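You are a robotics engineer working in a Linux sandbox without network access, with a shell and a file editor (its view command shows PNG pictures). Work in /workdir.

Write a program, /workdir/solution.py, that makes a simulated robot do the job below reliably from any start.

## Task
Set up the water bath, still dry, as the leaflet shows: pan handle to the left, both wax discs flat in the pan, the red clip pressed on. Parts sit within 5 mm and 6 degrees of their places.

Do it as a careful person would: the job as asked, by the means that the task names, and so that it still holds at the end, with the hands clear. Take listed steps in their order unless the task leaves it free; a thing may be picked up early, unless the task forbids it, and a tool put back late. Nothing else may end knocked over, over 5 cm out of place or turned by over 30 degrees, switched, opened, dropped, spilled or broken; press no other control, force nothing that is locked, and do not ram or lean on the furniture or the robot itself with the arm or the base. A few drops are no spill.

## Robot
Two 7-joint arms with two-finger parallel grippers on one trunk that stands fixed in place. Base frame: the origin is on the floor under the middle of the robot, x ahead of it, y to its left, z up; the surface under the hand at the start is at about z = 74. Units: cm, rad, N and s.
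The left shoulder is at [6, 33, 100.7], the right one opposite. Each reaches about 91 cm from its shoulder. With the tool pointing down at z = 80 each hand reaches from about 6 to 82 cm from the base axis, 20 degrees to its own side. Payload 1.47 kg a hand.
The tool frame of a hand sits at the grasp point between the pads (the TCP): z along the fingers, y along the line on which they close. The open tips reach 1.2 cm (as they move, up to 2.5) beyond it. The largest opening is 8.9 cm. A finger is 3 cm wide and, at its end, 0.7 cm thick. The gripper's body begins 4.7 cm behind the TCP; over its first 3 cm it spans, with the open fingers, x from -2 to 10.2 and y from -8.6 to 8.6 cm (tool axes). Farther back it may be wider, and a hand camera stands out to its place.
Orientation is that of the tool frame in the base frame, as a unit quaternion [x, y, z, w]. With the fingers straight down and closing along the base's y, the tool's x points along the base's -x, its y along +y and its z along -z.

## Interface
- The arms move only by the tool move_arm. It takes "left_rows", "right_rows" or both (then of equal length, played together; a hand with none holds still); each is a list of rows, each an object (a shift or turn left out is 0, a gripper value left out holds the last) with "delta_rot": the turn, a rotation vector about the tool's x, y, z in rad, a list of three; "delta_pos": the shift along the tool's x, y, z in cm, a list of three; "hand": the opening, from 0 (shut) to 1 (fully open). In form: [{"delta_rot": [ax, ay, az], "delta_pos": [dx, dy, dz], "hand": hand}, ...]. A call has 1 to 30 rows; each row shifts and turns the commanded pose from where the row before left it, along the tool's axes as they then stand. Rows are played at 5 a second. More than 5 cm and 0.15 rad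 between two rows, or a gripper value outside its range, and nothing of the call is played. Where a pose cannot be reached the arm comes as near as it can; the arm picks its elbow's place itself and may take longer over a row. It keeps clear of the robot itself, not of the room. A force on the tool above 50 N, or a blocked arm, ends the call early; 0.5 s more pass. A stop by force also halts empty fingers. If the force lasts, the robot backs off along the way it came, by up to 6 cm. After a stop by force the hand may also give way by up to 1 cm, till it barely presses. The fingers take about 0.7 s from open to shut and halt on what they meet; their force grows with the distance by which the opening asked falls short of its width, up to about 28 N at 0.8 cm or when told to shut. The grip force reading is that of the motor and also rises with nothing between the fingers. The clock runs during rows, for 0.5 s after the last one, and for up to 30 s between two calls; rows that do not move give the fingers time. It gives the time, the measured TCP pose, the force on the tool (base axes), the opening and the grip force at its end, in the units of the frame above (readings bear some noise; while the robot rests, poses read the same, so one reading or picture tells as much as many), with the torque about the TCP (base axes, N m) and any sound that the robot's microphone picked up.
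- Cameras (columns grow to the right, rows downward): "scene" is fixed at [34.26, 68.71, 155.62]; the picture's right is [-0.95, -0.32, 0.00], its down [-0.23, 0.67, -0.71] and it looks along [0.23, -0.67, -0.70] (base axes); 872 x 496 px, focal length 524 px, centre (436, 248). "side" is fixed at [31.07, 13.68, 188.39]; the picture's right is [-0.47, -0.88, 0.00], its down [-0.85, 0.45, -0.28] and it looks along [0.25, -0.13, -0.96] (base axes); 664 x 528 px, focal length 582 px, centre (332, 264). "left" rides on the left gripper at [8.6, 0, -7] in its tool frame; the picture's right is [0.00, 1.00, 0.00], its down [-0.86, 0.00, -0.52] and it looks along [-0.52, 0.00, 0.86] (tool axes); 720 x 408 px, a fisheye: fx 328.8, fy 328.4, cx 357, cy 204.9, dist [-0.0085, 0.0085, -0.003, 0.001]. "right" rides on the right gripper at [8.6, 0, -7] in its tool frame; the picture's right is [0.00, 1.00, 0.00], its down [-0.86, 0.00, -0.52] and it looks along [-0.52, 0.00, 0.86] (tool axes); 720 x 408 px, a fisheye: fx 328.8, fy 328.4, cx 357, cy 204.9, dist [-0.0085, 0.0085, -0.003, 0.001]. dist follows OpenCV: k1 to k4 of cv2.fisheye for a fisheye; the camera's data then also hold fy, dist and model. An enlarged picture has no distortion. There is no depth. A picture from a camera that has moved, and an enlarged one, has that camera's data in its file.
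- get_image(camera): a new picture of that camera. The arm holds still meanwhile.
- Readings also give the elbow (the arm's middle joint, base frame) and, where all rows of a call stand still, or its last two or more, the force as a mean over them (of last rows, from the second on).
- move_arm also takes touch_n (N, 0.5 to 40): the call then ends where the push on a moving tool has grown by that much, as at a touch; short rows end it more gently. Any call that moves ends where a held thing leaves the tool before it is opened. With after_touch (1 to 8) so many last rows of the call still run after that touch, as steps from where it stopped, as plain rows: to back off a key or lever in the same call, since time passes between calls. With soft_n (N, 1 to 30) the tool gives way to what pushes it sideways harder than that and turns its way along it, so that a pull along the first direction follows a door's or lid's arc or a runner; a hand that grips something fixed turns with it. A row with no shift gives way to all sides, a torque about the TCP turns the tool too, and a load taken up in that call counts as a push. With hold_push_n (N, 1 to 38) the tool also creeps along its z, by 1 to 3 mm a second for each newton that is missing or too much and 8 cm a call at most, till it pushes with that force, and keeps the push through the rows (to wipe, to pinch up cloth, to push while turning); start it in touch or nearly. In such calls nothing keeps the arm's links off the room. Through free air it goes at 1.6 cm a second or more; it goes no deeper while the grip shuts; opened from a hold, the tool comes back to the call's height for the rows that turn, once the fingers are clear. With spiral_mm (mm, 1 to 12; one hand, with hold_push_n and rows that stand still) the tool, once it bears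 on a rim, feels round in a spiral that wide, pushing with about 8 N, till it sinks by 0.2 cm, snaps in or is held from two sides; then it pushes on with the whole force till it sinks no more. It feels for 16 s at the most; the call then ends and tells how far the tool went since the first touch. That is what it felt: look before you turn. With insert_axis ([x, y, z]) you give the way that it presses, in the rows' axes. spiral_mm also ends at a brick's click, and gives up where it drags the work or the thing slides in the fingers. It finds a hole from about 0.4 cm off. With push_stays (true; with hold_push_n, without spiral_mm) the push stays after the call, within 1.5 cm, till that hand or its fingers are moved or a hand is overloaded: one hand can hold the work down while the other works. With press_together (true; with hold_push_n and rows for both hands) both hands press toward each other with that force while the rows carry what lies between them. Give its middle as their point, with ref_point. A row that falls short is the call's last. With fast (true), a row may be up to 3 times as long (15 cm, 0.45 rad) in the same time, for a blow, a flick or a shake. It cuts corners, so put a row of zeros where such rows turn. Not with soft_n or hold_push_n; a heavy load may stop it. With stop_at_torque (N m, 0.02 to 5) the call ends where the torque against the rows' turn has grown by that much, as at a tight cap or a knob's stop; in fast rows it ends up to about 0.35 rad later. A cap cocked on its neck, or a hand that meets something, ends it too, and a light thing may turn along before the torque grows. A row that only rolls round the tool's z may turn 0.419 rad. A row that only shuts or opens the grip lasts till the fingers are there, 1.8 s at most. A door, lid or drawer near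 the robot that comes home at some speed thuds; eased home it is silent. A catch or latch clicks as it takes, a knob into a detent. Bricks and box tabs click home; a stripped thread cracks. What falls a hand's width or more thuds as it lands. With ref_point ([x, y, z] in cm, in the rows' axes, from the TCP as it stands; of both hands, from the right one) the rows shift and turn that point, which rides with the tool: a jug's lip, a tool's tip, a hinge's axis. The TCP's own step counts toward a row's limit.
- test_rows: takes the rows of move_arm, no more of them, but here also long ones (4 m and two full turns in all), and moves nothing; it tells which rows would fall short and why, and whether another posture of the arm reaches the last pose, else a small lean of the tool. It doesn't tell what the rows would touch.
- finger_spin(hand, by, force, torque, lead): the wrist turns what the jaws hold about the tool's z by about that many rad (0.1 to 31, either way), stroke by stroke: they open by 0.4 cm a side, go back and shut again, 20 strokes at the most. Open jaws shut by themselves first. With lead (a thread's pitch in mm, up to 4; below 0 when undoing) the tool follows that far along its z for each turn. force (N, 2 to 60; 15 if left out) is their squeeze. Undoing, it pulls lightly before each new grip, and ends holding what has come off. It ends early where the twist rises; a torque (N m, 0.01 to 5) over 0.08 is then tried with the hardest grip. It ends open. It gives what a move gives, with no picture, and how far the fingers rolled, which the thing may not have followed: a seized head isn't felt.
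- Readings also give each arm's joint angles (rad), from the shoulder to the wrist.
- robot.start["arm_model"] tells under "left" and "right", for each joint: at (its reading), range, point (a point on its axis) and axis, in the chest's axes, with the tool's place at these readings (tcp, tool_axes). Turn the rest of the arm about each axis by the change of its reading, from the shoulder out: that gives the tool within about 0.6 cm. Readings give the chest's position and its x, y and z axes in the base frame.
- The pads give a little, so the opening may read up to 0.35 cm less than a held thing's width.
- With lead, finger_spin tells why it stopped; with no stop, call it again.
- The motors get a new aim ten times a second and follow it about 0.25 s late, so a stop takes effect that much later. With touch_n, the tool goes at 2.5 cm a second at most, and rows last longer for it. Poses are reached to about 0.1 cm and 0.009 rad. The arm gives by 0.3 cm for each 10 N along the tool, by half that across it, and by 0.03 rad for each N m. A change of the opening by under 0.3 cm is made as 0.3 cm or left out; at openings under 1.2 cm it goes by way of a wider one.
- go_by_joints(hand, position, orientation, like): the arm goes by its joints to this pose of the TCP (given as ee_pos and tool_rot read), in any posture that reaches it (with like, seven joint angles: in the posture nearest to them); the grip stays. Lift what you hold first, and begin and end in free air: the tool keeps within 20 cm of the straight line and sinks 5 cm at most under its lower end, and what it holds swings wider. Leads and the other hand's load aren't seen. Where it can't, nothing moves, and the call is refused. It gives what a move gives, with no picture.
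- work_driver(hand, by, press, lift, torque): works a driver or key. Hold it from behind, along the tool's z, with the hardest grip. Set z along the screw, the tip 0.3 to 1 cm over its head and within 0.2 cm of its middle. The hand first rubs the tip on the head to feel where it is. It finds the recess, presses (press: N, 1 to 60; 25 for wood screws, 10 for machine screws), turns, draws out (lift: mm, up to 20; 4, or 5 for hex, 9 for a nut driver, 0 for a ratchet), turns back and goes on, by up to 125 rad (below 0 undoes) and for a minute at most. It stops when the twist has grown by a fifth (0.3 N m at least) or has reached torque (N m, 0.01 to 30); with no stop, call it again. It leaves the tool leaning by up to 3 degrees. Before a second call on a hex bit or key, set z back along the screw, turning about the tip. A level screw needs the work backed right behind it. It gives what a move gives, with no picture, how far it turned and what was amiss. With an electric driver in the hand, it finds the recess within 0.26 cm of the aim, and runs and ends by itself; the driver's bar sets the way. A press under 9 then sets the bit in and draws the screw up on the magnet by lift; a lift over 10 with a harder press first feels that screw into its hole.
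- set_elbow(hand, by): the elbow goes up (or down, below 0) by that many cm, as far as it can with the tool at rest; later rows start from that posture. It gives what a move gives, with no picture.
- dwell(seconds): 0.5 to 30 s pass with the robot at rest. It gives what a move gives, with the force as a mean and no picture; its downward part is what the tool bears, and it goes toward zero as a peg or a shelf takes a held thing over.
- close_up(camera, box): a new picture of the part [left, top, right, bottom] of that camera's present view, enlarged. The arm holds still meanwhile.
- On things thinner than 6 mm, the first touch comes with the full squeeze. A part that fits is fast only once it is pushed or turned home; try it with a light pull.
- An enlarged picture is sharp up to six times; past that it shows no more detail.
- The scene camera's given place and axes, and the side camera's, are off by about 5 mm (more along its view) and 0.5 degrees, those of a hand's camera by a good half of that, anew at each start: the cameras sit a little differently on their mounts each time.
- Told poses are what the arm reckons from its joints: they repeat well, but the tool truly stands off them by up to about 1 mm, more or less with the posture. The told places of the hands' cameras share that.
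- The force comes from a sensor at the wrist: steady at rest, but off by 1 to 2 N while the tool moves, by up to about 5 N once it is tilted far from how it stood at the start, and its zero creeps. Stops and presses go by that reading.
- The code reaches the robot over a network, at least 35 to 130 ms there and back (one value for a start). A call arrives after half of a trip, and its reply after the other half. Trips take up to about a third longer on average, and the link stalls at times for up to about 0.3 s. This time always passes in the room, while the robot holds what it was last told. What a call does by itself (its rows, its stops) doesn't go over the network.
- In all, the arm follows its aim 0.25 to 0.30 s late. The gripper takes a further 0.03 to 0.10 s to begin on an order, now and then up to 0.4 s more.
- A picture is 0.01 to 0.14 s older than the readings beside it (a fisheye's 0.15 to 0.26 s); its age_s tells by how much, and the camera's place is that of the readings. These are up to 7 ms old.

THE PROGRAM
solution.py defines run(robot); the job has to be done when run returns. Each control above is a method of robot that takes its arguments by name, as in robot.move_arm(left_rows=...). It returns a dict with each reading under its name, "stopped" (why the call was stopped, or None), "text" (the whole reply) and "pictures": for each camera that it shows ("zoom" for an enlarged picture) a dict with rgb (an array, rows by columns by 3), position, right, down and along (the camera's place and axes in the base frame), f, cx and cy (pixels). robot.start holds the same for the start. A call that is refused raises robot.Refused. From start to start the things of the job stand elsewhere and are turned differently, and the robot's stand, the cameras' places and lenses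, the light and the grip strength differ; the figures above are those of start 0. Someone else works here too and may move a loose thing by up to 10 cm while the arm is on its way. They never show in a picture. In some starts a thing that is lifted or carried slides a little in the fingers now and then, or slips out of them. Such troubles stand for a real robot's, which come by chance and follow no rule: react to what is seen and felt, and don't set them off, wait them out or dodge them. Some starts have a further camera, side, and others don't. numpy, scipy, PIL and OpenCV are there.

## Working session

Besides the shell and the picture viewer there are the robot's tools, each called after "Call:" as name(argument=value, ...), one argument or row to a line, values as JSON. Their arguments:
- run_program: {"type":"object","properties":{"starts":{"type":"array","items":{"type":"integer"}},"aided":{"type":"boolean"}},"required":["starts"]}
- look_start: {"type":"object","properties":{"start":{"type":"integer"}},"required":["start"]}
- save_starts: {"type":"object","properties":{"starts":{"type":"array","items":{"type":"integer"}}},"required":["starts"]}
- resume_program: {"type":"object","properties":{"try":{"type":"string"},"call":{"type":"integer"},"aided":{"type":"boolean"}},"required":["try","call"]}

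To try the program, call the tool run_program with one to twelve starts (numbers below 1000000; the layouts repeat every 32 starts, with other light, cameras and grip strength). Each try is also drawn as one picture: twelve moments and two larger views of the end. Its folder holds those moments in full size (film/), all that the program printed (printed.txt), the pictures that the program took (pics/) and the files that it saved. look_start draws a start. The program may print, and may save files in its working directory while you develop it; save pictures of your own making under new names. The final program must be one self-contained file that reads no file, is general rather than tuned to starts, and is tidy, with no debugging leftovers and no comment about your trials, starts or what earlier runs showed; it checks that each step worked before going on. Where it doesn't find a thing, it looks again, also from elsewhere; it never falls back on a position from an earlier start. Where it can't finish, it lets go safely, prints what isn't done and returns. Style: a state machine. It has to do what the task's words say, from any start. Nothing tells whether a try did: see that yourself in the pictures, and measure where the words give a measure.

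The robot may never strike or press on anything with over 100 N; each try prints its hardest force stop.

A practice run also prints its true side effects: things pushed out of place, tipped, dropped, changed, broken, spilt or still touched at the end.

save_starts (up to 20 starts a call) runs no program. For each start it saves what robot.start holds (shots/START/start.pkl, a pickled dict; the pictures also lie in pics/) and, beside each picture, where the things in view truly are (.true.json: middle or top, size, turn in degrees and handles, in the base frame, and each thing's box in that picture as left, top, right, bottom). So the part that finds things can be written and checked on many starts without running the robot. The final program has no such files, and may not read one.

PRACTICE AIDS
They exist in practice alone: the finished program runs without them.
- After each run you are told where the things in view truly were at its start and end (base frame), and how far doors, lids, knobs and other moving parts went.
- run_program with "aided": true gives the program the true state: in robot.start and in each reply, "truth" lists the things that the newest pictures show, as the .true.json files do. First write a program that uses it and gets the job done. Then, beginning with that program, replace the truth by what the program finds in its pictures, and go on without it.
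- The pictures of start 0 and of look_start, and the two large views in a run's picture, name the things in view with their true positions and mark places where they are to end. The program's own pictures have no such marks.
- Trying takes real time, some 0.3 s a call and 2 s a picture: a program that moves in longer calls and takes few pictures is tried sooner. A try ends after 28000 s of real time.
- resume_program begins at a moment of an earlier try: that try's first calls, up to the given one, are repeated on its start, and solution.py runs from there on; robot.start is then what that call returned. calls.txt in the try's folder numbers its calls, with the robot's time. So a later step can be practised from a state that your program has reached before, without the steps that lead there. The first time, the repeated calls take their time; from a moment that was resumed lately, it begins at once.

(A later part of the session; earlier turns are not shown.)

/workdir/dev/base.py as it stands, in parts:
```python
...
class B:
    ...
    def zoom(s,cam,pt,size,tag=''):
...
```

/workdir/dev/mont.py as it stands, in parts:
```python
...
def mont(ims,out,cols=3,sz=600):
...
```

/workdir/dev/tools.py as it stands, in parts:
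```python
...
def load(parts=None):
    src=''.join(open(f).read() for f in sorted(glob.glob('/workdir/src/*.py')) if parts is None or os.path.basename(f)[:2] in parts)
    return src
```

```bash
cd /workdir; cat src/30_edges.py; cat dev/tools.py; cat dev/base.py; cat dev/models0.py
```

```text
# ---------------------------------------------------------------------------------------------
# Fitting shapes to pictures
# ---------------------------------------------------------------------------------------------

class View:
    """An undistorted picture, the pose of its camera and what is known to stand in its way."""

    def __init__(self, picture, camera, covers=()):
        self.f, self.centre = picture["f"], np.array([picture["cx"], picture["cy"]]) - 0.5
        self.camera, self.covers = camera, list(covers)
        self.rgb = picture["rgb"]
        self.size = np.array(self.rgb.shape[1::-1])
        self.smooth = cv2.GaussianBlur(self.rgb.astype(np.float32), (0, 0), 0.8)

    @property
    def eye(self):
        return self.camera[:3, 3]

    def project(self, points):
        """Pixels and depths of points of the base frame."""
        local = (points - self.eye) @ self.camera[:3, :3]
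        depth = np.maximum(local[..., 2], 1e-3)
        return self.centre + self.f * local[..., :2] / depth[..., None], depth

    def rays(self, pixels):
        flat = (np.asarray(pixels, float) - self.centre) / self.f
        local = np.concatenate([flat, np.ones(flat.shape[:-1] + (1,))], axis=-1)
        return unit(local @ self.camera[:3, :3].T)

    def on_level(self, pixels, z):
        rays = self.rays(pixels)
        return self.eye + rays * ((z - self.eye[2]) / np.minimum(rays[..., 2:], -1e-3))

    def holds(self, pixels, border=3):
        return np.all((pixels > border) & (pixels < self.size - 1 - border), axis=-1)

    def sees(self, points, others=()):
        """Which points lie in the picture with nothing in front of them."""
        seen = self.holds(self.project(points)[0])
        for shape, T in itertools.chain(self.covers, others):
            back = inverse(T)
            seen[seen] = ~shape.blocks(apply(back, points[seen]), apply(back, self.eye), 0.05)
        return seen


def sample(image, pixels):
    pixels = pixels.astype(np.float32)
    return cv2.remap(image, pixels[..., 0], pixels[..., 1], cv2.INTER_LINEAR,
                     borderMode=cv2.BORDER_REPLICATE)


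def visible_edges(shape, T, view, others=()):
    """Indices of the edge samples of a shape at pose T that show in a view."""
    edges, eye = shape.edges, apply(inverse(T), view.eye)
    sight = unit(eye - edges[:, :3])
    front_a = np.sum(sight * edges[:, 6:9], axis=1) > 0
    front_b = np.sum(sight * edges[:, 9:12], axis=1) > 0
    end_on = np.abs(np.sum(sight * edges[:, 3:6], axis=1)) > 0.97
    shows = ((front_a != front_b) | (front_a & (edges[:, 12] > 0))) & ~end_on
    index = np.flatnonzero(shows)
    index = index[~shape.blocks(edges[index, :3], eye, -0.02)]
    return index[view.sees(apply(T, edges[index, :3]), others)]


def project_edges(edges, T, view):
    """Points, pixels, the edges' normals in the picture, and depths."""
    points = apply(T, edges[:, :3])
    pixels, depth = view.project(points)
    ahead = view.project(points + 0.01 * edges[:, 3:6] @ T[:3, :3].T)[0]
    along = unit(ahead - pixels)
    return points, pixels, along[:, ::-1] * [-1, 1], depth


def find_steps(view, pixels, normals, reach):
    """Steps of colour along each normal: their offsets in pixels and weights from 0 to 1."""
    offsets = np.arange(-reach - 2, reach + 3)
    along = normals[:, ::-1] * [1, -1]
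    line = pixels[:, None] + offsets[None, :, None] * normals[:, None]
    profile = sum(sample(view.smooth, line + k * along[:, None]) for k in (-3, -1.5, 0, 1.5, 3)) / 5
    rise = profile[:, 2:] - profile[:, :-2]
    slope = np.linalg.norm(rise, axis=2)
    contrast = np.linalg.norm(rise[:, 1:-1] / (profile[:, 2:-2] + 25), axis=2)
    before, here, after = slope[:, :-2], slope[:, 1:-1], slope[:, 2:]
    peak = (here > before) & (here >= after)
    where = offsets[2:-2] + 0.5 * (before - after) / np.minimum(before - 2 * here + after, -1e-6)
    weight = np.where(peak, contrast ** 2 / (contrast ** 2 + 0.09 ** 2), 0)
    return np.where(peak, where, 0), weight


def pixel_rates(view, points, normals, depth, about):
    """How far each edge moves along its normal for a shift and a turn about a point."""
    flat = (view.project(points)[0] - view.centre) / view.f
    local = np.column_stack([normals, -np.sum(normals * flat, axis=1)]) * (view.f / depth)[:, None]
    rate = local @ view.camera[:3, :3].T
    return np.hstack([rate, np.cross(points - about, rate)])


def match(where, weight, shift, sigma):
    """For each sample, the miss to the steps near it and how much to trust that."""
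    miss = where - shift[:, None]
    near = weight * np.exp(-0.5 * (miss / sigma[:, None]) ** 2)
    total = near.sum(axis=1)
    return (near * miss).sum(axis=1) / (total + 1e-9), total / (total + 0.15), near.max(axis=1)


@dataclass
class Fit:
    pose: np.ndarray
    score: float = 0.0
    count: int = 0
    scores: list = field(default_factory=list)
    spread: float = np.inf


def fit_shape(shape, start, views, others=(), blur=(0.4, 0.2, 0.1, 0.05, 0.03), hold=None):
    """Move a shape from `start` till its edges lie on those of the views.  `blur` lists the
    shrinking search widths in cm; `hold` is a 6 x 6 stiffness that ties the pose to `start`."""
    T = start
    about = apply(start, shape.centre)
    hold = np.diag([1, 1, 1, 5, 5, 5.0]) if hold is None else hold
    normal = hold
    for width in blur:
        batches = []
        for view in views:
            index = visible_edges(shape, T, view, others)
            if len(index) >= 5:
                points, pixels, normals, depth = project_edges(shape.edges[index], T, view)
                sigma = np.maximum(width * view.f / depth, 0.9)
                steps = find_steps(view, pixels, normals, int(min(3 * sigma.max() + 1, 70)))
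                batches.append((pixel_rates(view, points, normals, depth, about), sigma, *steps))
        if not batches:
            return Fit(T)
        moved = T @ inverse(start)
        gone = np.concatenate([apply(moved, about) - about, rotvec(moved[:3, :3])])
        step = np.zeros(6)
        for _ in range(7):
            normal, right = hold.astype(float), -hold @ (gone + step)
            for rates, sigma, where, weight in batches:
                miss, trust, _ = match(where, weight, rates @ step, sigma)
                weighted = rates.T * (0.25 * trust / sigma ** 2)
                normal, right = normal + weighted @ rates, right + weighted @ miss
            step = step + 1.4 * np.linalg.solve(normal, right)
        T = nudged(T, step, about)
    fit = rate_shape(shape, T, views, others)
    fit.spread = np.sqrt(np.linalg.eigvalsh(np.linalg.inv(normal)[:3, :3])[-1])
    return fit


def rate_shape(shape, T, views, others=(), width=0.04):
    """The share of a shape's visible edges that the views bear out."""
    fit, total = Fit(T), 0.0
    for view in views:
        index = visible_edges(shape, T, view, others)
        if len(index) < 5:
            fit.scores.append(np.nan)
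            continue
        _, pixels, normals, depth = project_edges(shape.edges[index], T, view)
        sigma = np.maximum(width * view.f / depth, 1.0)
        steps = find_steps(view, pixels, normals, int(min(3 * sigma.max() + 1, 70)))
        support = match(*steps, np.zeros(len(index)), sigma)[2]
        fit.scores.append(support.mean())
        fit.count += len(index)
        total += support.sum()
    fit.score = total / max(fit.count, 1)
    return fit

import sys,glob,pickle,os
def load(parts=None):
    src=''.join(open(f).read() for f in sorted(glob.glob('/workdir/src/*.py')) if parts is None or os.path.basename(f)[:2] in parts)
    return src
import numpy as np, pickle, time
from scipy.spatial.transform import Rotation as Rot
DOWN=np.diag([-1.,1,-1])
def Rz(a): return Rot.from_euler('z',a,degrees=True).as_matrix()
def Ry(a): return Rot.from_euler('y',a,degrees=True).as_matrix()
def Rx(a): return Rot.from_euler('x',a,degrees=True).as_matrix()
class B:
    def __init__(s,robot):
        s.r=robot; s.last=dict(robot.start); s.log=[]
    def upd(s,r):
        s.last.update({k:v for k,v in r.items() if k!='pictures'}); return r
    def pose(s,h): return np.array(s.last[h+'_ee_pos']),Rot.from_quat(s.last[h+'_tool_rot']).as_matrix()
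    def rows(s,h,p,R,step=3.,rstep=.12,hand=None,start=None):
        p0,R0=start or s.pose(h)
        rv=Rot.from_matrix(R0.T@R).as_rotvec(); p=np.array(p,float)
        n=int(max(1,np.ceil(np.linalg.norm(p-p0)/step),np.ceil(np.linalg.norm(rv)/rstep)))
        out=[];Rc=R0
        for i in range(n):
            row={'delta_pos':(Rc.T@((p-p0)/n)).tolist(),'delta_rot':(rv/n).tolist()}
            if hand is not None: row['hand']=hand
            out.append(row); Rc=Rc@Rot.from_rotvec(rv/n).as_matrix()
        return out
    def go(s,h,p,R,step=3.,rstep=.12,hand=None,**kw):
        rows=s.rows(h,p,R,step,rstep,hand)
        for i in range(0,len(rows),30):
            t=time.time()
            r=s.upd(s.r.move_arm(**{h+'_rows':rows[i:i+30]},**kw))
        pp,RR=s.pose(h)
        print('go',h,np.round(p,2),'err',np.round(pp-p,2),round(np.degrees(Rot.from_matrix(RR.T@R).magnitude()),2),'stop',r['stopped'],'F',r[h+'_contact_force'],'q',r[h+'_joint angles'],'t',r['clock'],list(r['pictures']) if 'pictures' in r else None)
        return r
    def grip(s,h,v):
        r=s.upd(s.r.move_arm(**{h+'_rows':[{'hand':v}]}))
        print('grip',h,v,r[h+'_finger_gap'],r[h+'_grip_force'],r[h+'_ee_pos'],r['clock'])
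        return r
    def zoom(s,cam,pt,size,tag=''):
        P=s.r.start['pictures'][cam]
        H,W=P['rgb'].shape[:2]
        if cam in('left','right'):
            p,R=s.pose(cam); c=p+R@np.array([8.6,0,-7]); A=R@np.array([[0,1,0],[-.856,0,-.517],[-.517,0,.856]]).T
            v=A.T@(np.array(pt)-c); th=np.arctan2(np.hypot(v[0],v[1]),v[2]); d=v[:2]/max(1e-9,np.hypot(v[0],v[1]))
            u=np.array([P['cx'],P['cy']])+P['f']*th*d; sc=P['f']/np.linalg.norm(v)
        else:
            v=np.array([P['right'],P['down'],P['along']])@(np.array(pt)-P['position'])
            u=np.array([P['cx'],P['cy']])+P['f']*v[:2]/v[2]; sc=P['f']/v[2]
        hh=size*sc/2; ww=hh*(W/H if cam in('scene','side') else 1)
        box=[int(max(0,u[0]-ww)),int(max(0,u[1]-hh)),int(min(W,u[0]+ww)),int(min(H,u[1]+hh))]
        r=s.r.close_up(camera=cam,box=box)
        z=r['pictures']['zoom']
        print('zoom',len(s.log),tag,cam,box,r['text'],{k:v for k,v in z.items() if k!='rgb'},z['rgb'].shape)
        s.log.append(dict(tag=tag,cam=cam,box=box,pic=z,state={k:v for k,v in s.last.items() if k not in('pictures','text','arm_model')},truth=r.get('truth')))
        return z
    def image(s,cam,tag=''):
        r=s.r.get_image(camera=cam); z=r['pictures'][cam]
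        s.log.append(dict(tag=tag,cam=cam,box=None,pic=z,state={k:v for k,v in s.last.items() if k not in('pictures','text','arm_model')},truth=r.get('truth')))
        return z
    def save(s): pickle.dump(s.log,open('log.pkl','wb'))
def orient(yaw,tx=0,ty=0):
    return Rz(yaw)@Rot.from_rotvec(np.radians([tx,ty,0])).as_matrix()@DOWN
CAM=np.array([8.625,0,-7.09])
class C(B):
    """pose = p, unwrapped yaw, local tilts"""
    def __init__(s,robot):
        super().__init__(robot); s.o={'left':np.zeros(3),'right':np.zeros(3)}
    def mv(s,h,p,yaw,tx=0,ty=0,step=3.,rstep=7.,hand=None,test=True,**kw):
        p0,Rc=s.pose(h); o0=s.o[h]; o1=np.array([yaw,tx,ty],float); p=np.array(p,float)
        n=int(max(1,np.ceil(np.linalg.norm(p-p0)/step),np.ceil(np.linalg.norm(o1-o0)/rstep)))
        rows=[]
        for i in range(1,n+1):
            R=orient(*(o0+(o1-o0)*i/n))
            row={'delta_pos':(Rc.T@((p-p0)/n)).tolist(),'delta_rot':Rot.from_matrix(Rc.T@R).as_rotvec().tolist()}
            if hand is not None: row['hand']=hand
            rows.append(row);Rc=R
        if test:
            k=int(np.ceil(n/28)); tr=[];Rc=s.pose(h)[1]; m=int(np.ceil(n/k))
            for i in range(1,m+1):
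                R=orient(*(o0+(o1-o0)*i/m))
                tr.append({'delta_pos':(Rc.T@((p-p0)/m)).tolist(),'delta_rot':Rot.from_matrix(Rc.T@R).as_rotvec().tolist()});Rc=R
            t=s.r.test_rows(**{h+'_rows':tr})['text']
            if 'every row' not in t:
                print('SKIP',h,p.round(1),o1,t); return None
        for i in range(0,len(rows),30):
            r=s.upd(s.r.move_arm(**{h+'_rows':rows[i:i+30]},**kw))
            if r['stopped']: break
        s.o[h]=o1
        pp,RR=s.pose(h)
        print('mv',h,np.round(p,2),o1,'err',np.round(pp-p,2),round(np.degrees(Rot.from_matrix(RR.T@orient(*o1)).magnitude()),2),'stop',r['stopped'],'F',r[h+'_contact_force'],'q',r[h+'_joint angles'],'gap',r[h+'_finger_gap'],'t',r['clock'])
        return r
    def look(s,h,pt,dist,yaw,ty=0,size=10,tag='',off=22):
        R=orient(yaw,0,ty); d=R@np.array([-np.sin(np.radians(off)),0,np.cos(np.radians(off))])
        p=np.array(pt)-dist*d-R@CAM
        if s.mv(h,p,yaw,0,ty) is None: return
        s.upd(s.r.dwell(seconds=.5))
        return s.zoom(h,pt,size,tag)
def G(d,p):
    class O: pass
    o=O()
    for k,v in d.items():
        if k.startswith(p+'.'): setattr(o,k.split('.')[1],v)
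    return o
def m_pot(d):
    g=G(d,'pot')
    return Shape([Tube(g.ri,g.ro,0,g.h,rims='ot it ob'),Tube(0,g.ri,0,.3,rims='',sides=False)]+[box(both(g.lw),(s*7.0,s*g.lr),(g.l0,g.l1),'outline',bevel=.15) for s in(1,-1)],.5)
def m_trivet(d):
    g=G(d,'trivet')
    return Shape([Tube(g.ri,g.ro,0,g.h)]+[box((3.5,g.lr),both(g.lw),(0,g.lh),yaw=k*120*DEG) for k in range(3)],.3)
def m_collar(d):
    g=G(d,'collar')
    return Shape([Tube(g.ri,g.ro,g.z0,g.z1,rims='ot ob it',sides=False)]+[Tube(0,g.kr,1.1,g.kh,at=(0,s*g.ky),rims='ot') for s in(1,-1)],.4,marks=[Tube(g.rb,5,g.zb,1.1,rims='ib',sides=False)])
def m_pan(d):
    g=G(d,'pan')
    c=np.vstack([box_corners((g.t0,g.t1),both(g.tw),(g.tb,g.th-g.tc)),box_corners((g.t0,g.t1),both(g.tw-g.tc),(g.th,))])
    return Shape([Tube(g.ri,g.ro,0,g.h,rims='ot it ob ib'),Tube(0,4.1,0,.02,rims='',sides=False),Hull(c),box((g.h0,g.h1),both(g.hw),(g.hz0,g.hz1),'outline',bevel=.25),box((-6,-4.2),both(g.sw),(g.sz0,g.sz1))],.25)
def m_disc(d):
    g=G(d,'disc')
    return Shape([Tube(0,g.r,g.z0,g.h)],.3)
def m_clip(d):
    g=G(d,'clip')
    o=[(g.x0+.05,g.w),(g.x0+.05,-g.w),(g.e+g.c,-g.w),(g.e,-g.w+g.c),(g.e,g.w-g.c),(g.e+g.c,g.w)]
    return Shape([box((g.x0,g.x1),both(g.bw),(0,g.h)),prism(o,g.az0,g.az1)],.12,marks=[Tube(0,g.hr,1,g.az1,at=(g.hx,0),rims='ot',sides=False)])
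def m_thermo(d):
    g=G(d,'thermo')
    tip=np.vstack([ring_points(16)*g.sr+EZ*g.tl,[[0,0,g.tip]]])
    return Shape([Tube(0,g.r,g.d0,g.d1),Tube(0,g.nr,g.n0,.02,rims=''),Tube(0,g.sr,g.tl,-.5,rims=''),Hull(tip,'outline')],.2)
def m_warmer(d):
    g=G(d,'warmer')
    return Shape([Tube(0,g.r,g.z0,g.h,rims='ot',sides=False),box(both(g.w),both(g.l),(g.b0,g.b1),'outline',bevel=.5),box((2.5,4.4),(-8.7,-7.5),(1.5,3.4),'none')],.5)
models=dict(pot=m_pot,trivet=m_trivet,collar=m_collar,pan=m_pan,disc=m_disc,clip=m_clip,thermo=m_thermo,warmer=m_warmer)
D=dict(pot=dict(ri=7.0,ro=7.22,h=6,lw=1.7,lr=8.8,l0=3.7,l1=4.7),trivet=dict(ri=2.6,ro=3.8,h=1.6,lr=6.55,lw=.28,lh=1.6),
collar=dict(ri=4.55,ro=7.6,z0=.9,z1=1.15,kr=.8,kh=2.8,ky=6.1,rb=4.35,zb=.85),pan=dict(ri=4.1,ro=4.3,h=8.5,t0=4.35,t1=4.65,tw=.7,tb=7.0,th=10.2,tc=.2,h0=-14.6,h1=-6,hw=.87,hz0=7.1,hz1=8.4,sw=.6,sz0=7.6,sz1=7.9),
disc=dict(r=2.6,z0=0.05,h=1.55),clip=dict(x0=.3,x1=1.65,bw=1.2,h=2.2,w=.8,e=-1.6,c=.39,az0=1.2,az1=2.2,hr=.47,hx=-.8),
thermo=dict(r=1.9,d0=0,d1=1.2,nr=.42,n0=-.8,sr=.17,tl=-7.1,tip=-7.6),warmer=dict(r=6.4,z0=5.3,h=5.8,w=7.5,l=7.5,b0=.6,b1=4.8))
dims={f'{k}.{n}':v for k,dd in D.items() for n,v in dd.items()}
def m_pot(d):
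    g=G(d,'pot')
    return Shape([Tube(g.ri,g.ro,g.b,g.h,rims='ob ib',sides=False),Tube(7.02,g.rw,.5,5.8,rims=''),Tube(0,7,0,.3,rims='',sides=False)]+[box(both(g.lw),(s*7.0,s*g.lr),(g.l0,g.l1),'outline',bevel=.15) for s in(1,-1)],.5,marks=[Tube(g.ri,g.ro,g.b,g.h,rims='ot it',sides=False)])
def m_pan(d):
    g=G(d,'pan')
    c=np.vstack([box_corners((g.t0,g.t1),both(g.tw),(g.tb,g.th-g.tc)),box_corners((g.t0,g.t1),both(g.tw-g.tc),(g.th,))])
    return Shape([Tube(g.ri,g.ro,0,g.h,rims='ot it'),Tube(0,4.1,0,.2,rims='',sides=False),Hull(c),box((g.h0,g.h1),both(g.hw),(g.hz0,g.hz1),'outline',bevel=.25),box((-6,-4.2),both(g.sw),(g.sz0,g.sz1))],.25,marks=[Tube(g.fr,5,g.fz,1,rims='ib',sides=False)])
def m_collar(d):
    g=G(d,'collar')
    return Shape([Tube(g.ri,g.ro,g.z0,g.z1,rims='ot ob it',sides=False)]+[Tube(0,g.kr,1.1,g.kh,at=(0,s*g.ky),rims='ot') for s in(1,-1)],.4,marks=[Tube(g.rb,5,g.zb,1.1,rims='ib',sides=False)])
def m_clip(d):
    g=G(d,'clip')
    o=[(g.x0+.05,g.w),(g.x0+.05,-g.w),(g.e+g.c,-g.w),(g.e,-g.w+g.c),(g.e,g.w-g.c),(g.e+g.c,g.w)]
    return Shape([box((g.x0,g.x1),both(g.bw),(0,g.h)),prism(o,g.az0,g.az1)],.12,marks=[Tube(0,g.hr,1,g.az1,at=(g.hx,0),rims='ot',sides=False)])
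models.update(pot=m_pot,pan=m_pan,collar=m_collar,clip=m_clip)
D['pot']=dict(ri=7.0,ro=7.24,b=5.8,rw=7.2,h=6,lw=1.52,lr=8.8,l0=3.8,l1=5.1)
D['pan'].update(ri=4.2,ro=4.4,h=8.4,t0=4.45,t1=4.75,tw=.7,tb=7.8,h0=-14.55,h1=-5.9,fr=4.2,fz=.2,hz0=7.0,hz1=8.4,sz0=7.6,sz1=7.9)
D['collar'].update(ri=4.65,z0=.7,z1=1.0,ky=6.4,rb=4.4,zb=.7,kh=2.8)
D['clip'].update(x0=.3,x1=1.65,e=-1.62,hx=-.82,az0=1.0)
D['thermo'].update(sr=.17)
dims={f'{k}.{n}':v for k,dd in D.items() for n,v in dd.items()}
def m_pan(d):
    g=G(d,'pan')
    c=np.vstack([box_corners((g.t0,g.t1),both(g.tw),(g.tb,g.th-g.tc)),box_corners((g.t0,g.t1),both(g.tw-g.tc),(g.th,))])
    return Shape([Tube(g.ri,g.ro,8.2,g.h,rims='ot it',sides=False),Tube(4.1,g.rw,.3,8.2,rims=''),Tube(0,4.0,0,.2,rims='',sides=False),Hull(c),box((g.h0,g.h1),both(g.hw),(g.hz0,g.hz1),'outline',bevel=.25),box((-6,-4.2),both(g.sw),(g.sz0,g.sz1))],.25,marks=[Tube(g.fr,5,g.fz,1,rims='ib',sides=False)])
def m_fing(gap):
  def f(d):
    g=G(d,'fing'); y=gap/2; s=(y-.9)/5.5; c=np.sqrt(1-s*s); z=-9.09+5.5*c; tip=z+g.L
    S=[]
    for k in(1,-1):
        o=[(g.w,tip-g.len),(g.w,tip-g.c),(g.w-g.c*.3,tip-g.c*.3),(g.w-g.c,tip)]; o=o+[(-a,b) for a,b in o]
        S.append(Hull([(a,k*(y+t),b) for a,b in o for t in(g.p,g.t)],'outline'))
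        S.append(box(both(g.pw),(k*(y+g.p0),k*(y+g.p)),(tip-g.pl,tip-g.pt),'outline'))
        o=[(g.bw,tip-4.2)]+[(g.bw*np.cos(a),tip-g.bz-g.bw*(1-np.sin(a))) for a in np.radians([0,30,60,90])]; o=o+[(-a,b) for a,b in o]
        S.append(Hull([(a,k*(y+t),b) for a,b in o for t in(g.t,g.bt)],'outline'))
        r=ring_points(12)[:,:2]*g.kr
        S.append(Hull([(x,k*(cy+a),cz+b) for x in both(g.kw) for cy,cz in((y+g.ky,z+g.kz),(2,-7.59)) for a,b in r],'outline'))
        S.append(Hull([(x,k*(cy+a),cz+b) for x in both(.9) for cy,cz in((y+1.2,z+1.6),(y+2.7,z)) for a,b in r*1.15],'none'))
    return Shape(S,.15)
  return f
models.update(pan=m_pan)
D['pan'].update(ri=4.22,ro=4.48,t0=4.49,t1=4.79,rw=4.3,fr=4.05,h0=-14.47,h1=-5.85)
D['pot'].update(ri=6.95,ro=7.2,rw=7.1,b=5.9)
D['collar'].update(ri=4.58,z0=.8,z1=1.05,zb=.75)
D['fing']=dict(L=6.12,w=1.6,len=4.1,c=.3,p=.15,t=.68,pw=1.5,p0=0,pl=4,pt=.1,bw=.8,bz=.6,bt=1.35,kr=.6,kw=1.4,ky=1.1,kz=1.5)
dims={f'{k}.{n}':v for k,dd in D.items() for n,v in dd.items()}
```

View /workdir/start0/pics/000_scene.png

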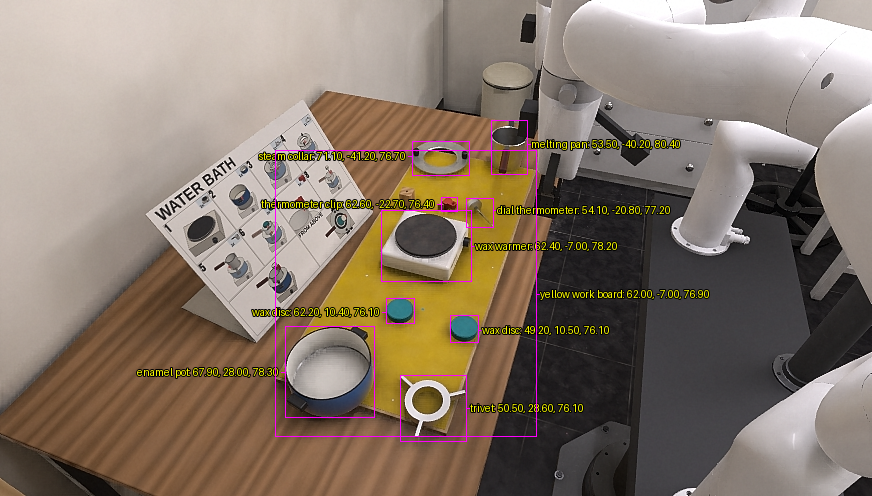

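View /workdir/start0/pics/000_side.png

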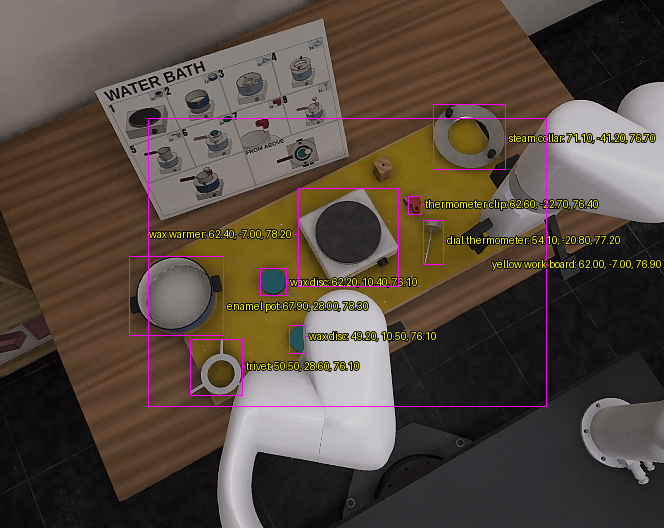

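```bash
cd /workdir; cat dev/ba.py; cat dev/ba1.py; cat dev/ortho.py; cat dev/mont.py; cat solution.py | tail -40; ls runs/003_start0/pics runs/001_start0/pics | head -80
```

```text
import sys; sys.path.insert(0,'/workdir/dev')
from ortho import *
from mont import mont
np.set_printoptions(precision=3,suppress=True,linewidth=170)
CAMR=np.array([[0,-.85587,-.51719],[1,0,0],[0,-.51719,.85587]]); CAMR=(lambda u,s,v:u@v)(*np.linalg.svd(CAMR))
MOUNT=pose([8.625,0,-7.09],CAMR)
def bundle(models,dims,poses,obs,fixed=(),blurs=(.4,.3,.2,.15,.1,.07,.05,.04,.03,.03,.03),cams=None,vs=(.04,.0015),pose_prior=None,dimsig=.3):
    """obs: list of (picture, camkey, [objects], covers)"""
    dn=[k for k in dims if k not in fixed]; on=list(poses); cn=sorted(set(o[1] for o in obs))
    cams=cams or {c:np.zeros(6) for c in cn}
    vd=np.zeros((len(obs),6)); duv=np.zeros(2); d0=dict(dims); p0={k:v.copy() for k,v in poses.items()}
    io={k:len(dn)+6*i for i,k in enumerate(on)}; ic={k:len(dn)+6*len(on)+6*i for i,k in enumerate(cn)}
    iv=len(dn)+6*len(on)+6*len(cn); N=iv+6*len(obs)+2
    views=[View(o[0],told(o[0]),o[3]) for o in obs]
    for width in blurs:
        for v,o,d in zip(views,obs,vd):
            s=cams[o[1]]+d; v.camera=told(o[0])@pose(s[:3],turn(s[3:])); v.centre=np.array([o[0]['cx'],o[0]['cy']])-.5+duv
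        shapes={k:models[k](dims) for k in on}; dd={}
        for k in on:
            for j,n in enumerate(dn):
                if n.split('.')[0]==k.rstrip('0123456789'):
                    e=models[k]({**dims,n:dims[n]+1e-5}).edges
                    if e.shape==shapes[k].edges.shape:
                        dv=(e[:,:3]-shapes[k].edges[:,:3])/1e-5; dv[np.abs(dv).max(1)>30]=0; dd[k,j]=dv
        B=[]
        for i,(v,o) in enumerate(zip(views,obs)):
            for k in o[2]:
                T=poses[k]; idx=visible_edges(shapes[k],T,v,[(shapes[m],poses[m]) for m in on if m!=k and np.linalg.norm(poses[m][:3,3]-T[:3,3])<25])
                if len(idx)<5: continue
                P,px,nr,dep=project_edges(shapes[k].edges[idx],T,v); sig=np.maximum(width*v.f/dep,.8)
                wh,w=find_steps(v,px,nr,int(min(3*sig.max()+1,90)))
                J=np.zeros((len(idx),N)); r=pixel_rates(v,P,nr,dep,T[:3,3]); J[:,io[k]:io[k]+6]=r
                for (kk,j),dv in dd.items():
                    if kk==k: J[:,j]=np.sum(r[:,:3]*(dv[idx]@T[:3,:3].T),1)
                rc=-pixel_rates(v,P,nr,dep,v.eye); Rc=v.camera[:3,:3]; rc=np.hstack([rc[:,:3]@Rc,rc[:,3:]@Rc])
                J[:,ic[o[1]]:ic[o[1]]+6]=rc; J[:,iv+6*i:iv+6*i+6]=rc; J[:,-2:]=nr
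                c=np.flatnonzero(np.abs(J).sum(0)>0); B.append((c,J[:,c],sig,wh,w,i,k))
        H0=np.zeros(N); g=np.zeros(N)
        H0[:len(dn)]=1/dimsig**2; g[:len(dn)]=[dims[n]-d0[n] for n in dn]
        for k in on:
            H0[io[k]:io[k]+6]=1/np.array((pose_prior or {}).get(k,[.3,.3,.02,.001,.001,.05]))**2
            g[io[k]:io[k]+6]=np.r_[poses[k][:3,3]-p0[k][:3,3],rotvec(poses[k][:3,:3]@p0[k][:3,:3].T)]
        for k in cn: H0[ic[k]:ic[k]+6]=[1/.3**2]*3+[1/.006**2]*3; g[ic[k]:ic[k]+6]=cams[k]
        H0[iv:-2]=np.tile([1/vs[0]**2]*3+[1/vs[1]**2]*3,len(obs)); g[iv:-2]=vd.ravel(); H0[-2:]=1e4; g[-2:]=duv
        x=np.zeros(N)
        for it in range(8):
            H=np.diag(H0); b=-H0*(g+x)
            for c,J,sig,wh,w,i,k in B:
                m,t,_=match(wh,w,J@x[c],sig); W=J.T*(.25*t/sig**2); H[np.ix_(c,c)]+=W@J; b[c]+=W@m
            x+=1.3*np.linalg.solve(H,b)
        for j,n in enumerate(dn): dims[n]+=x[j]
        for k in on: poses[k]=nudged(poses[k],x[io[k]:io[k]+6],poses[k][:3,3])
        for k in cn: cams[k]=cams[k]+x[ic[k]:ic[k]+6]
        vd+=x[iv:-2].reshape(-1,6); duv+=x[-2:]
    sd=np.sqrt(np.diag(np.linalg.inv(H)))
    print(' '.join(f'{n}={dims[n]:.3f}({sd[j]:.3f})' for j,n in enumerate(dn)))
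    for k in on: print(k,poses[k][:3,3],round(heading(poses[k])/DEG,2),round(tilt(poses[k])/DEG,2),'score',round(np.mean([match(b[3],b[4],b[1]@x[b[0]],b[2])[2].mean() for b in B if b[6]==k]),2))
    for k in cn: print(k,cams[k][:3],cams[k][3:]/DEG,'sd',sd[ic[k]:ic[k]+3],sd[ic[k]+3:ic[k]+6]/DEG)
    print('duv',duv,'view rms',vd[:,:3].std(0),vd[:,3:].std(0)/DEG)
    return views,{k:models[k](dims) for k in on},cams,vd
exec(open('/workdir/dev/ba0.py').read().split("views,shapes")[0])
views,shapes,cams,vd=bundle(models,dims,poses,obs,fixed=list(dims),blurs=(.4,.3,.2,.15,.1,.07,.05),pose_prior=pp)
log2=pickle.load(open('runs/005_start0/log.pkl','rb')); n0=len(obs)
for i in range(20):
    e=log2[i]; k=f'fing{i//2}'; gap=e['state'][e['cam']+'_finger_gap']
    if gap==0: continue
    T=pose([0,0,1000.+100*(i//2)]); pic=dict(e['pic']); C=T@MOUNT; pic.update(position=C[:3,3],right=C[:3,0],down=C[:3,1],along=C[:3,2])
    models[k]=m_fing(gap); poses[k]=T; pp[k]=[.003]*3+[.0003]*3; obs.append((pic,e['cam'],[k],[]))
fx=['thermo.d0','clip.x1','warmer.z0','pot.h','pan.th','clip.h','trivet.h','thermo.tip','thermo.tl','thermo.nr']
views,shapes,cams,vd=bundle(models,dims,poses,obs,cams=cams,blurs=(.06,.05,.04,.04,.03,.03,.03,.02,.02,.02,.015,.015),fixed=fx,pose_prior=pp,dimsig=.1,vs=(.015,.0005))
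pickle.dump((dims,poses,cams,vd,[v.camera for v in views]),open('tmp/ba1.pkl','wb'))
mont([(i,overlay(views[n0+i],[(shapes[k],poses[k]) for k in obs[n0+i][2]],out=900)) for i in (0,15)],'tmp/a.png',cols=2,sz=900)
import sys; sys.path.insert(0,'/workdir/dev')
from tools import *
exec(load(['00','10','30']))
def told(p):
    R=np.array([p['right'],p['down'],p['along']]).T
    u,_,vt=np.linalg.svd(R); return pose(p['position'],u@vt)
def ortho(v,T,half,res=720,grid=1.0):
    g=np.linspace(-half,half,res); X,Y=np.meshgrid(g,-g)
    P=apply(T,np.stack([X,Y,0*X],-1)); im=sample(v.rgb,v.project(P)[0]).copy()
    im=np.clip(im*1.4,0,255).astype(np.uint8)
    for k in np.arange(-np.floor(half/grid),np.floor(half/grid)+1):
        c=int(round((k*grid+half)/(2*half)*(res-1)))
        col=(0,255,255) if k==0 else (255,255,255)
        ov=im.copy(); cv2.line(ov,(c,0),(c,res),col,1); cv2.line(ov,(0,c),(res,c),col,1); im=cv2.addWeighted(im,.7,ov,.3,0)
        cv2.putText(im,f'{k*grid:g}',(c+2,res-5),0,.4,(255,255,255),1);cv2.putText(im,f'{-k*grid:g}',(2,c-2),0,.4,(255,255,255),1)
    return im
def overlay(v,items,others=(),crop=True,out=600,pad=30):
    px=[]
    for sh,T in items:
        i=visible_edges(sh,T,v,others); px.append(project_edges(sh.edges[i],T,v)[1])
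    px=np.vstack(px)
    lo,hi=(px.min(0)-pad,px.max(0)+pad) if crop and len(px) else (np.zeros(2),v.size)
    k=out/max(hi-lo); M=np.array([[k,0,-k*lo[0]],[0,k,-k*lo[1]]])
    im=cv2.warpAffine(v.rgb,M,(out,out),flags=cv2.INTER_CUBIC); im=np.clip(im*1.4,0,255).astype(np.uint8)
    for u in (px-lo)*k: cv2.circle(im,(int(u[0]*16),int(u[1]*16)),20,(0,255,0),-1,cv2.LINE_AA,4)
    return im
import pickle,sys,numpy as np,cv2
def mont(ims,out,cols=3,sz=600):
    L=[]
    for t,im in ims:
        h,w=im.shape[:2]; k=sz/max(h,w)
        im=cv2.resize(im,(int(w*k),int(h*k)),interpolation=cv2.INTER_AREA)[:,:,::-1]
        c=np.zeros((sz,sz,3),np.uint8); c[:im.shape[0],:im.shape[1]]=im
        cv2.putText(c,str(t),(5,20),0,0.6,(255,255,255),2);L.append(c)
    while len(L)%cols: L.append(L[0]*0)
    cv2.imwrite(out,np.vstack([np.hstack(L[i:i+cols]) for i in range(0,len(L),cols)]))
if __name__=='__main__':
    log=pickle.load(open(sys.argv[1],'rb'))
    for tag in set(e['tag'] for e in log):
        mont([(i,e['pic']['rgb']) for i,e in enumerate(log) if e['tag']==tag][:6],f'tmp/m_{tag}.png')
        print('mv',h,np.round(p,2),o1,'err',np.round(pp-p,2),round(np.degrees(Rot.from_matrix(RR.T@orient(*o1)).magnitude()),2),'stop',r['stopped'],'F',r[h+'_contact_force'],'q',r[h+'_joint angles'],'gap',r[h+'_finger_gap'],'t',r['clock'])
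        return r
    def look(s,h,pt,dist,yaw,ty=0,size=10,tag='',off=22):
        R=orient(yaw,0,ty); d=R@np.array([-np.sin(np.radians(off)),0,np.cos(np.radians(off))])
        p=np.array(pt)-dist*d-R@CAM
        if s.mv(h,p,yaw,0,ty) is None: return
        s.upd(s.r.dwell(seconds=.5))
        return s.zoom(h,pt,size,tag)
def run(robot):
    b=C(robot)
    robot.go_by_joints(hand='right',position=[45,-35,105],orientation=Rot.from_matrix(orient(-30)).as_quat().tolist(),like=[0,0,0,1.9,0,1.3,-2.5]); b.upd(robot.dwell(seconds=.5)); b.o['right'][0]=-30
    print(b.last['right_joint angles'])
    def weigh(tag):
        r=b.upd(robot.dwell(seconds=1)); print('weigh',tag,r['right_contact_force'],r['right_wrist_torque'],r['right_finger_gap'],r['right_grip_force'])
    c=np.array([54.087,-45.037,0])
    b.mv('right',c+[0,0,90],-97)
    for gap in(5.0,5.3,5.6,5.9):
        b.mv('right',c+[0,0,87],-173,hand=gap/8.9); b.mv('right',c+[0,0,87],-173)
        r=b.mv('right',c+[0,0,80.5],-173,step=.3,touch_n=2)
        print(gap,r['right_ee_pos'],r['right_finger_gap'],r['stopped'])
        b.mv('right',c+[0,0,87],-173)
    b.mv('right',c+[0,0,95],-173,hand=1)
    b.mv('right',[52,-15,97],-90)
    b.look('right',c+[0,0,80],30,-90,-40,13,'x',off=33)
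    b.mv('right',[55,-25,100],-77)
    # collar by its near knob, closing radially
    k=np.array([71.086,-41.24,0])+Rz(-77.25)@np.array([0,-6.4,0])
    b.mv('right',k+[0,0,86],-77.25,hand=.4); weigh('empty')
    b.mv('right',k+[0,0,79.1],-77.25,step=1,touch_n=4); b.grip('right',0)
    b.mv('right',k+[0,0,95],-77.25); weigh('collar')
    p,R=b.pose('right'); b.zoom('right',p+R@np.array([0,5,2]),17,'x')
    b.mv('right',[50,-12,108],-77.25); 
    b.mv('left',[48,30,100],270)
    b.look('left',[56,-11,105],30,270,-70,18,'x',off=31)
    b.look('left',[56,-11,105],30,270,-55,18,'x',off=35)
    b.mv('left',[48,30,105],270)
    b.mv('left',[50,20,108],160)
    b.look('left',[92,3,87],55,20,-15,50,'x',off=35)
    print(b.log[-1]['truth'])
    b.save()
runs/001_start0/pics:
000_left.json
000_left.png
000_right.json
000_right.png
000_scene.json
000_scene.png
000_side.json
000_side.png
001_zoom.json
001_zoom.png
002_zoom.json
002_zoom.png
003_zoom.json
003_zoom.png
004_zoom.json
004_zoom.png
005_zoom.json
005_zoom.png
006_zoom.json
006_zoom.png
007_zoom.json
007_zoom.png
008_zoom.json
008_zoom.png
009_zoom.json
009_zoom.png

runs/003_start0/pics:
000_left.json
000_left.png
000_right.json
000_right.png
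000_scene.json
000_scene.png
000_side.json
000_side.png
008_zoom.json
008_zoom.png
009_zoom.json
009_zoom.png
011_zoom.json
011_zoom.png
013_zoom.json
013_zoom.png
014_left.json
014_left.png
015_zoom.json
015_zoom.png
```

```bash
cd /workdir; python3 -c "
import cv2,glob
for f in sorted(glob.glob('runs/001_start0/pics/*zoom.png')+glob.glob('runs/003_start0/pics/*zoom.png')): print(f,cv2.imread(f).shape)
"
```

```text
runs/001_start0/pics/001_zoom.png (528, 664, 3)
runs/001_start0/pics/002_zoom.png (528, 664, 3)
runs/001_start0/pics/003_zoom.png (528, 664, 3)
runs/001_start0/pics/004_zoom.png (528, 664, 3)
runs/001_start0/pics/005_zoom.png (528, 664, 3)
runs/001_start0/pics/006_zoom.png (528, 664, 3)
runs/001_start0/pics/007_zoom.png (496, 872, 3)
runs/001_start0/pics/008_zoom.png (496, 872, 3)
runs/001_start0/pics/009_zoom.png (496, 872, 3)
runs/003_start0/pics/008_zoom.png (496, 872, 3)
runs/003_start0/pics/009_zoom.png (496, 872, 3)
runs/003_start0/pics/011_zoom.png (496, 872, 3)
runs/003_start0/pics/013_zoom.png (496, 872, 3)
runs/003_start0/pics/015_zoom.png (720, 720, 3)
```

View /workdir/runs/003_start0/pics/008_zoom.png

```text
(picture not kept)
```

```bash
cd /workdir; ls runs/006_start0/pics; python3 - <<'E'
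import pickle,cv2
log=pickle.load(open('runs/006_start0/log.pkl','rb'))
print([(e['tag'],e['cam']) for e in log])
im=log[-1]['pic']['rgb'][:,:,::-1]
cv2.imwrite('tmp/leaf.png',cv2.resize(im,None,fx=1.6,fy=1.6,interpolation=cv2.INTER_CUBIC))
E
```

```text
000_left.json
000_left.png
000_right.json
000_right.png
000_scene.json
000_scene.png
000_side.json
000_side.png
050_zoom.json
050_zoom.png
064_zoom.json
064_zoom.png
076_zoom.json
076_zoom.png
080_zoom.json
080_zoom.png
[('x', 'right'), ('x', 'right'), ('x', 'left'), ('x', 'left')]
```

View /workdir/tmp/leaf.png

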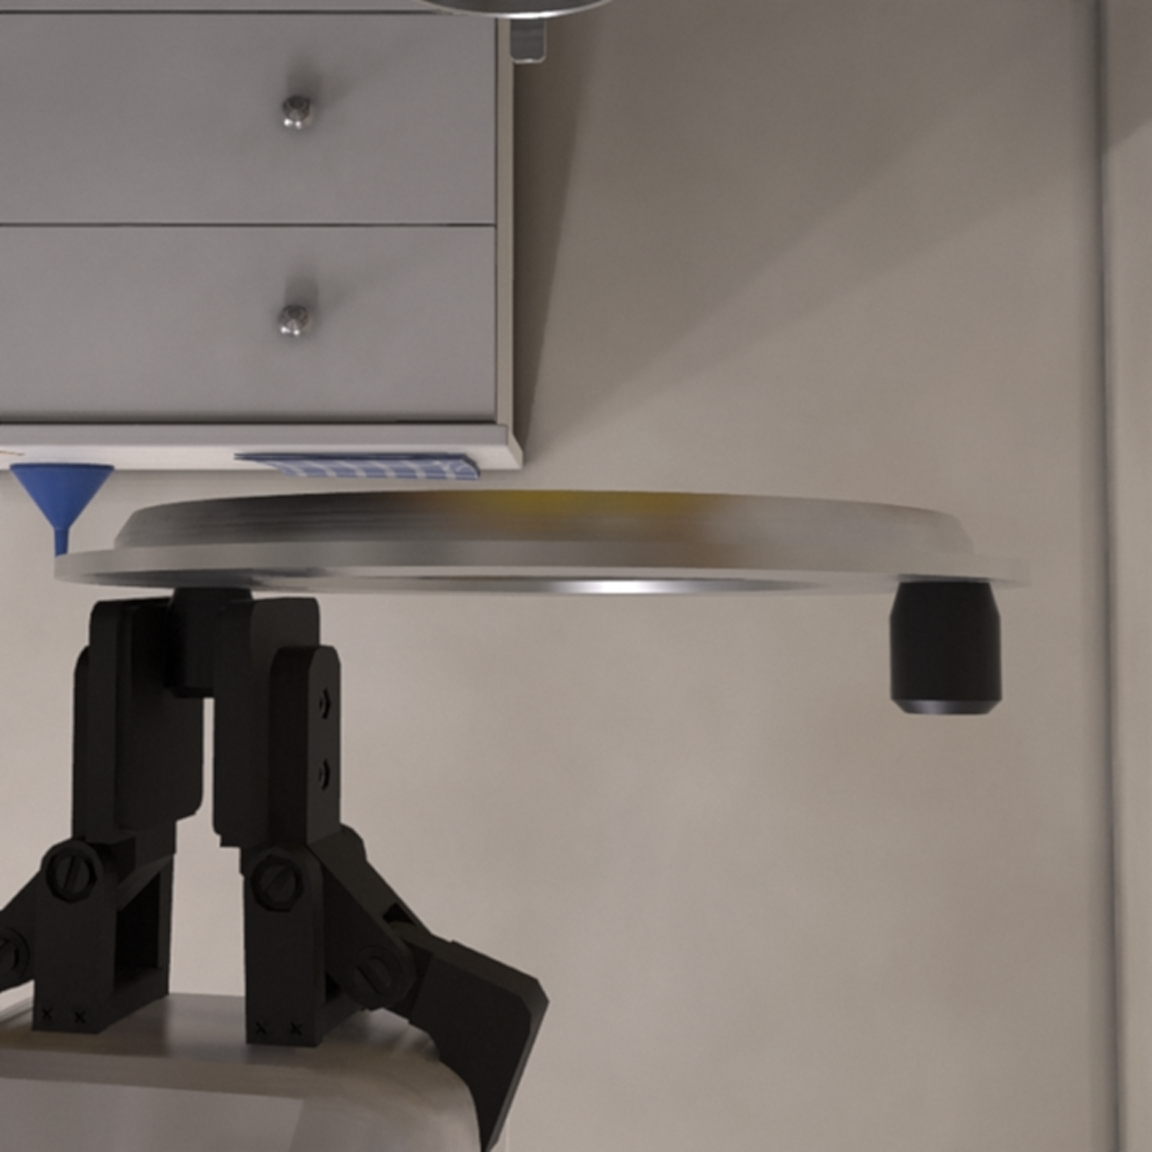

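```bash
cd /workdir; python3 - <<'E'
import sys; sys.path.insert(0,'dev')
from mont import mont
import cv2
mont([(i,cv2.imread(f'runs/001_start0/pics/00{i}_zoom.png')[:,:,::-1]) for i in range(1,7)],'tmp/leaf.png',cols=3,sz=664)
E
```

```text
(no output)
```

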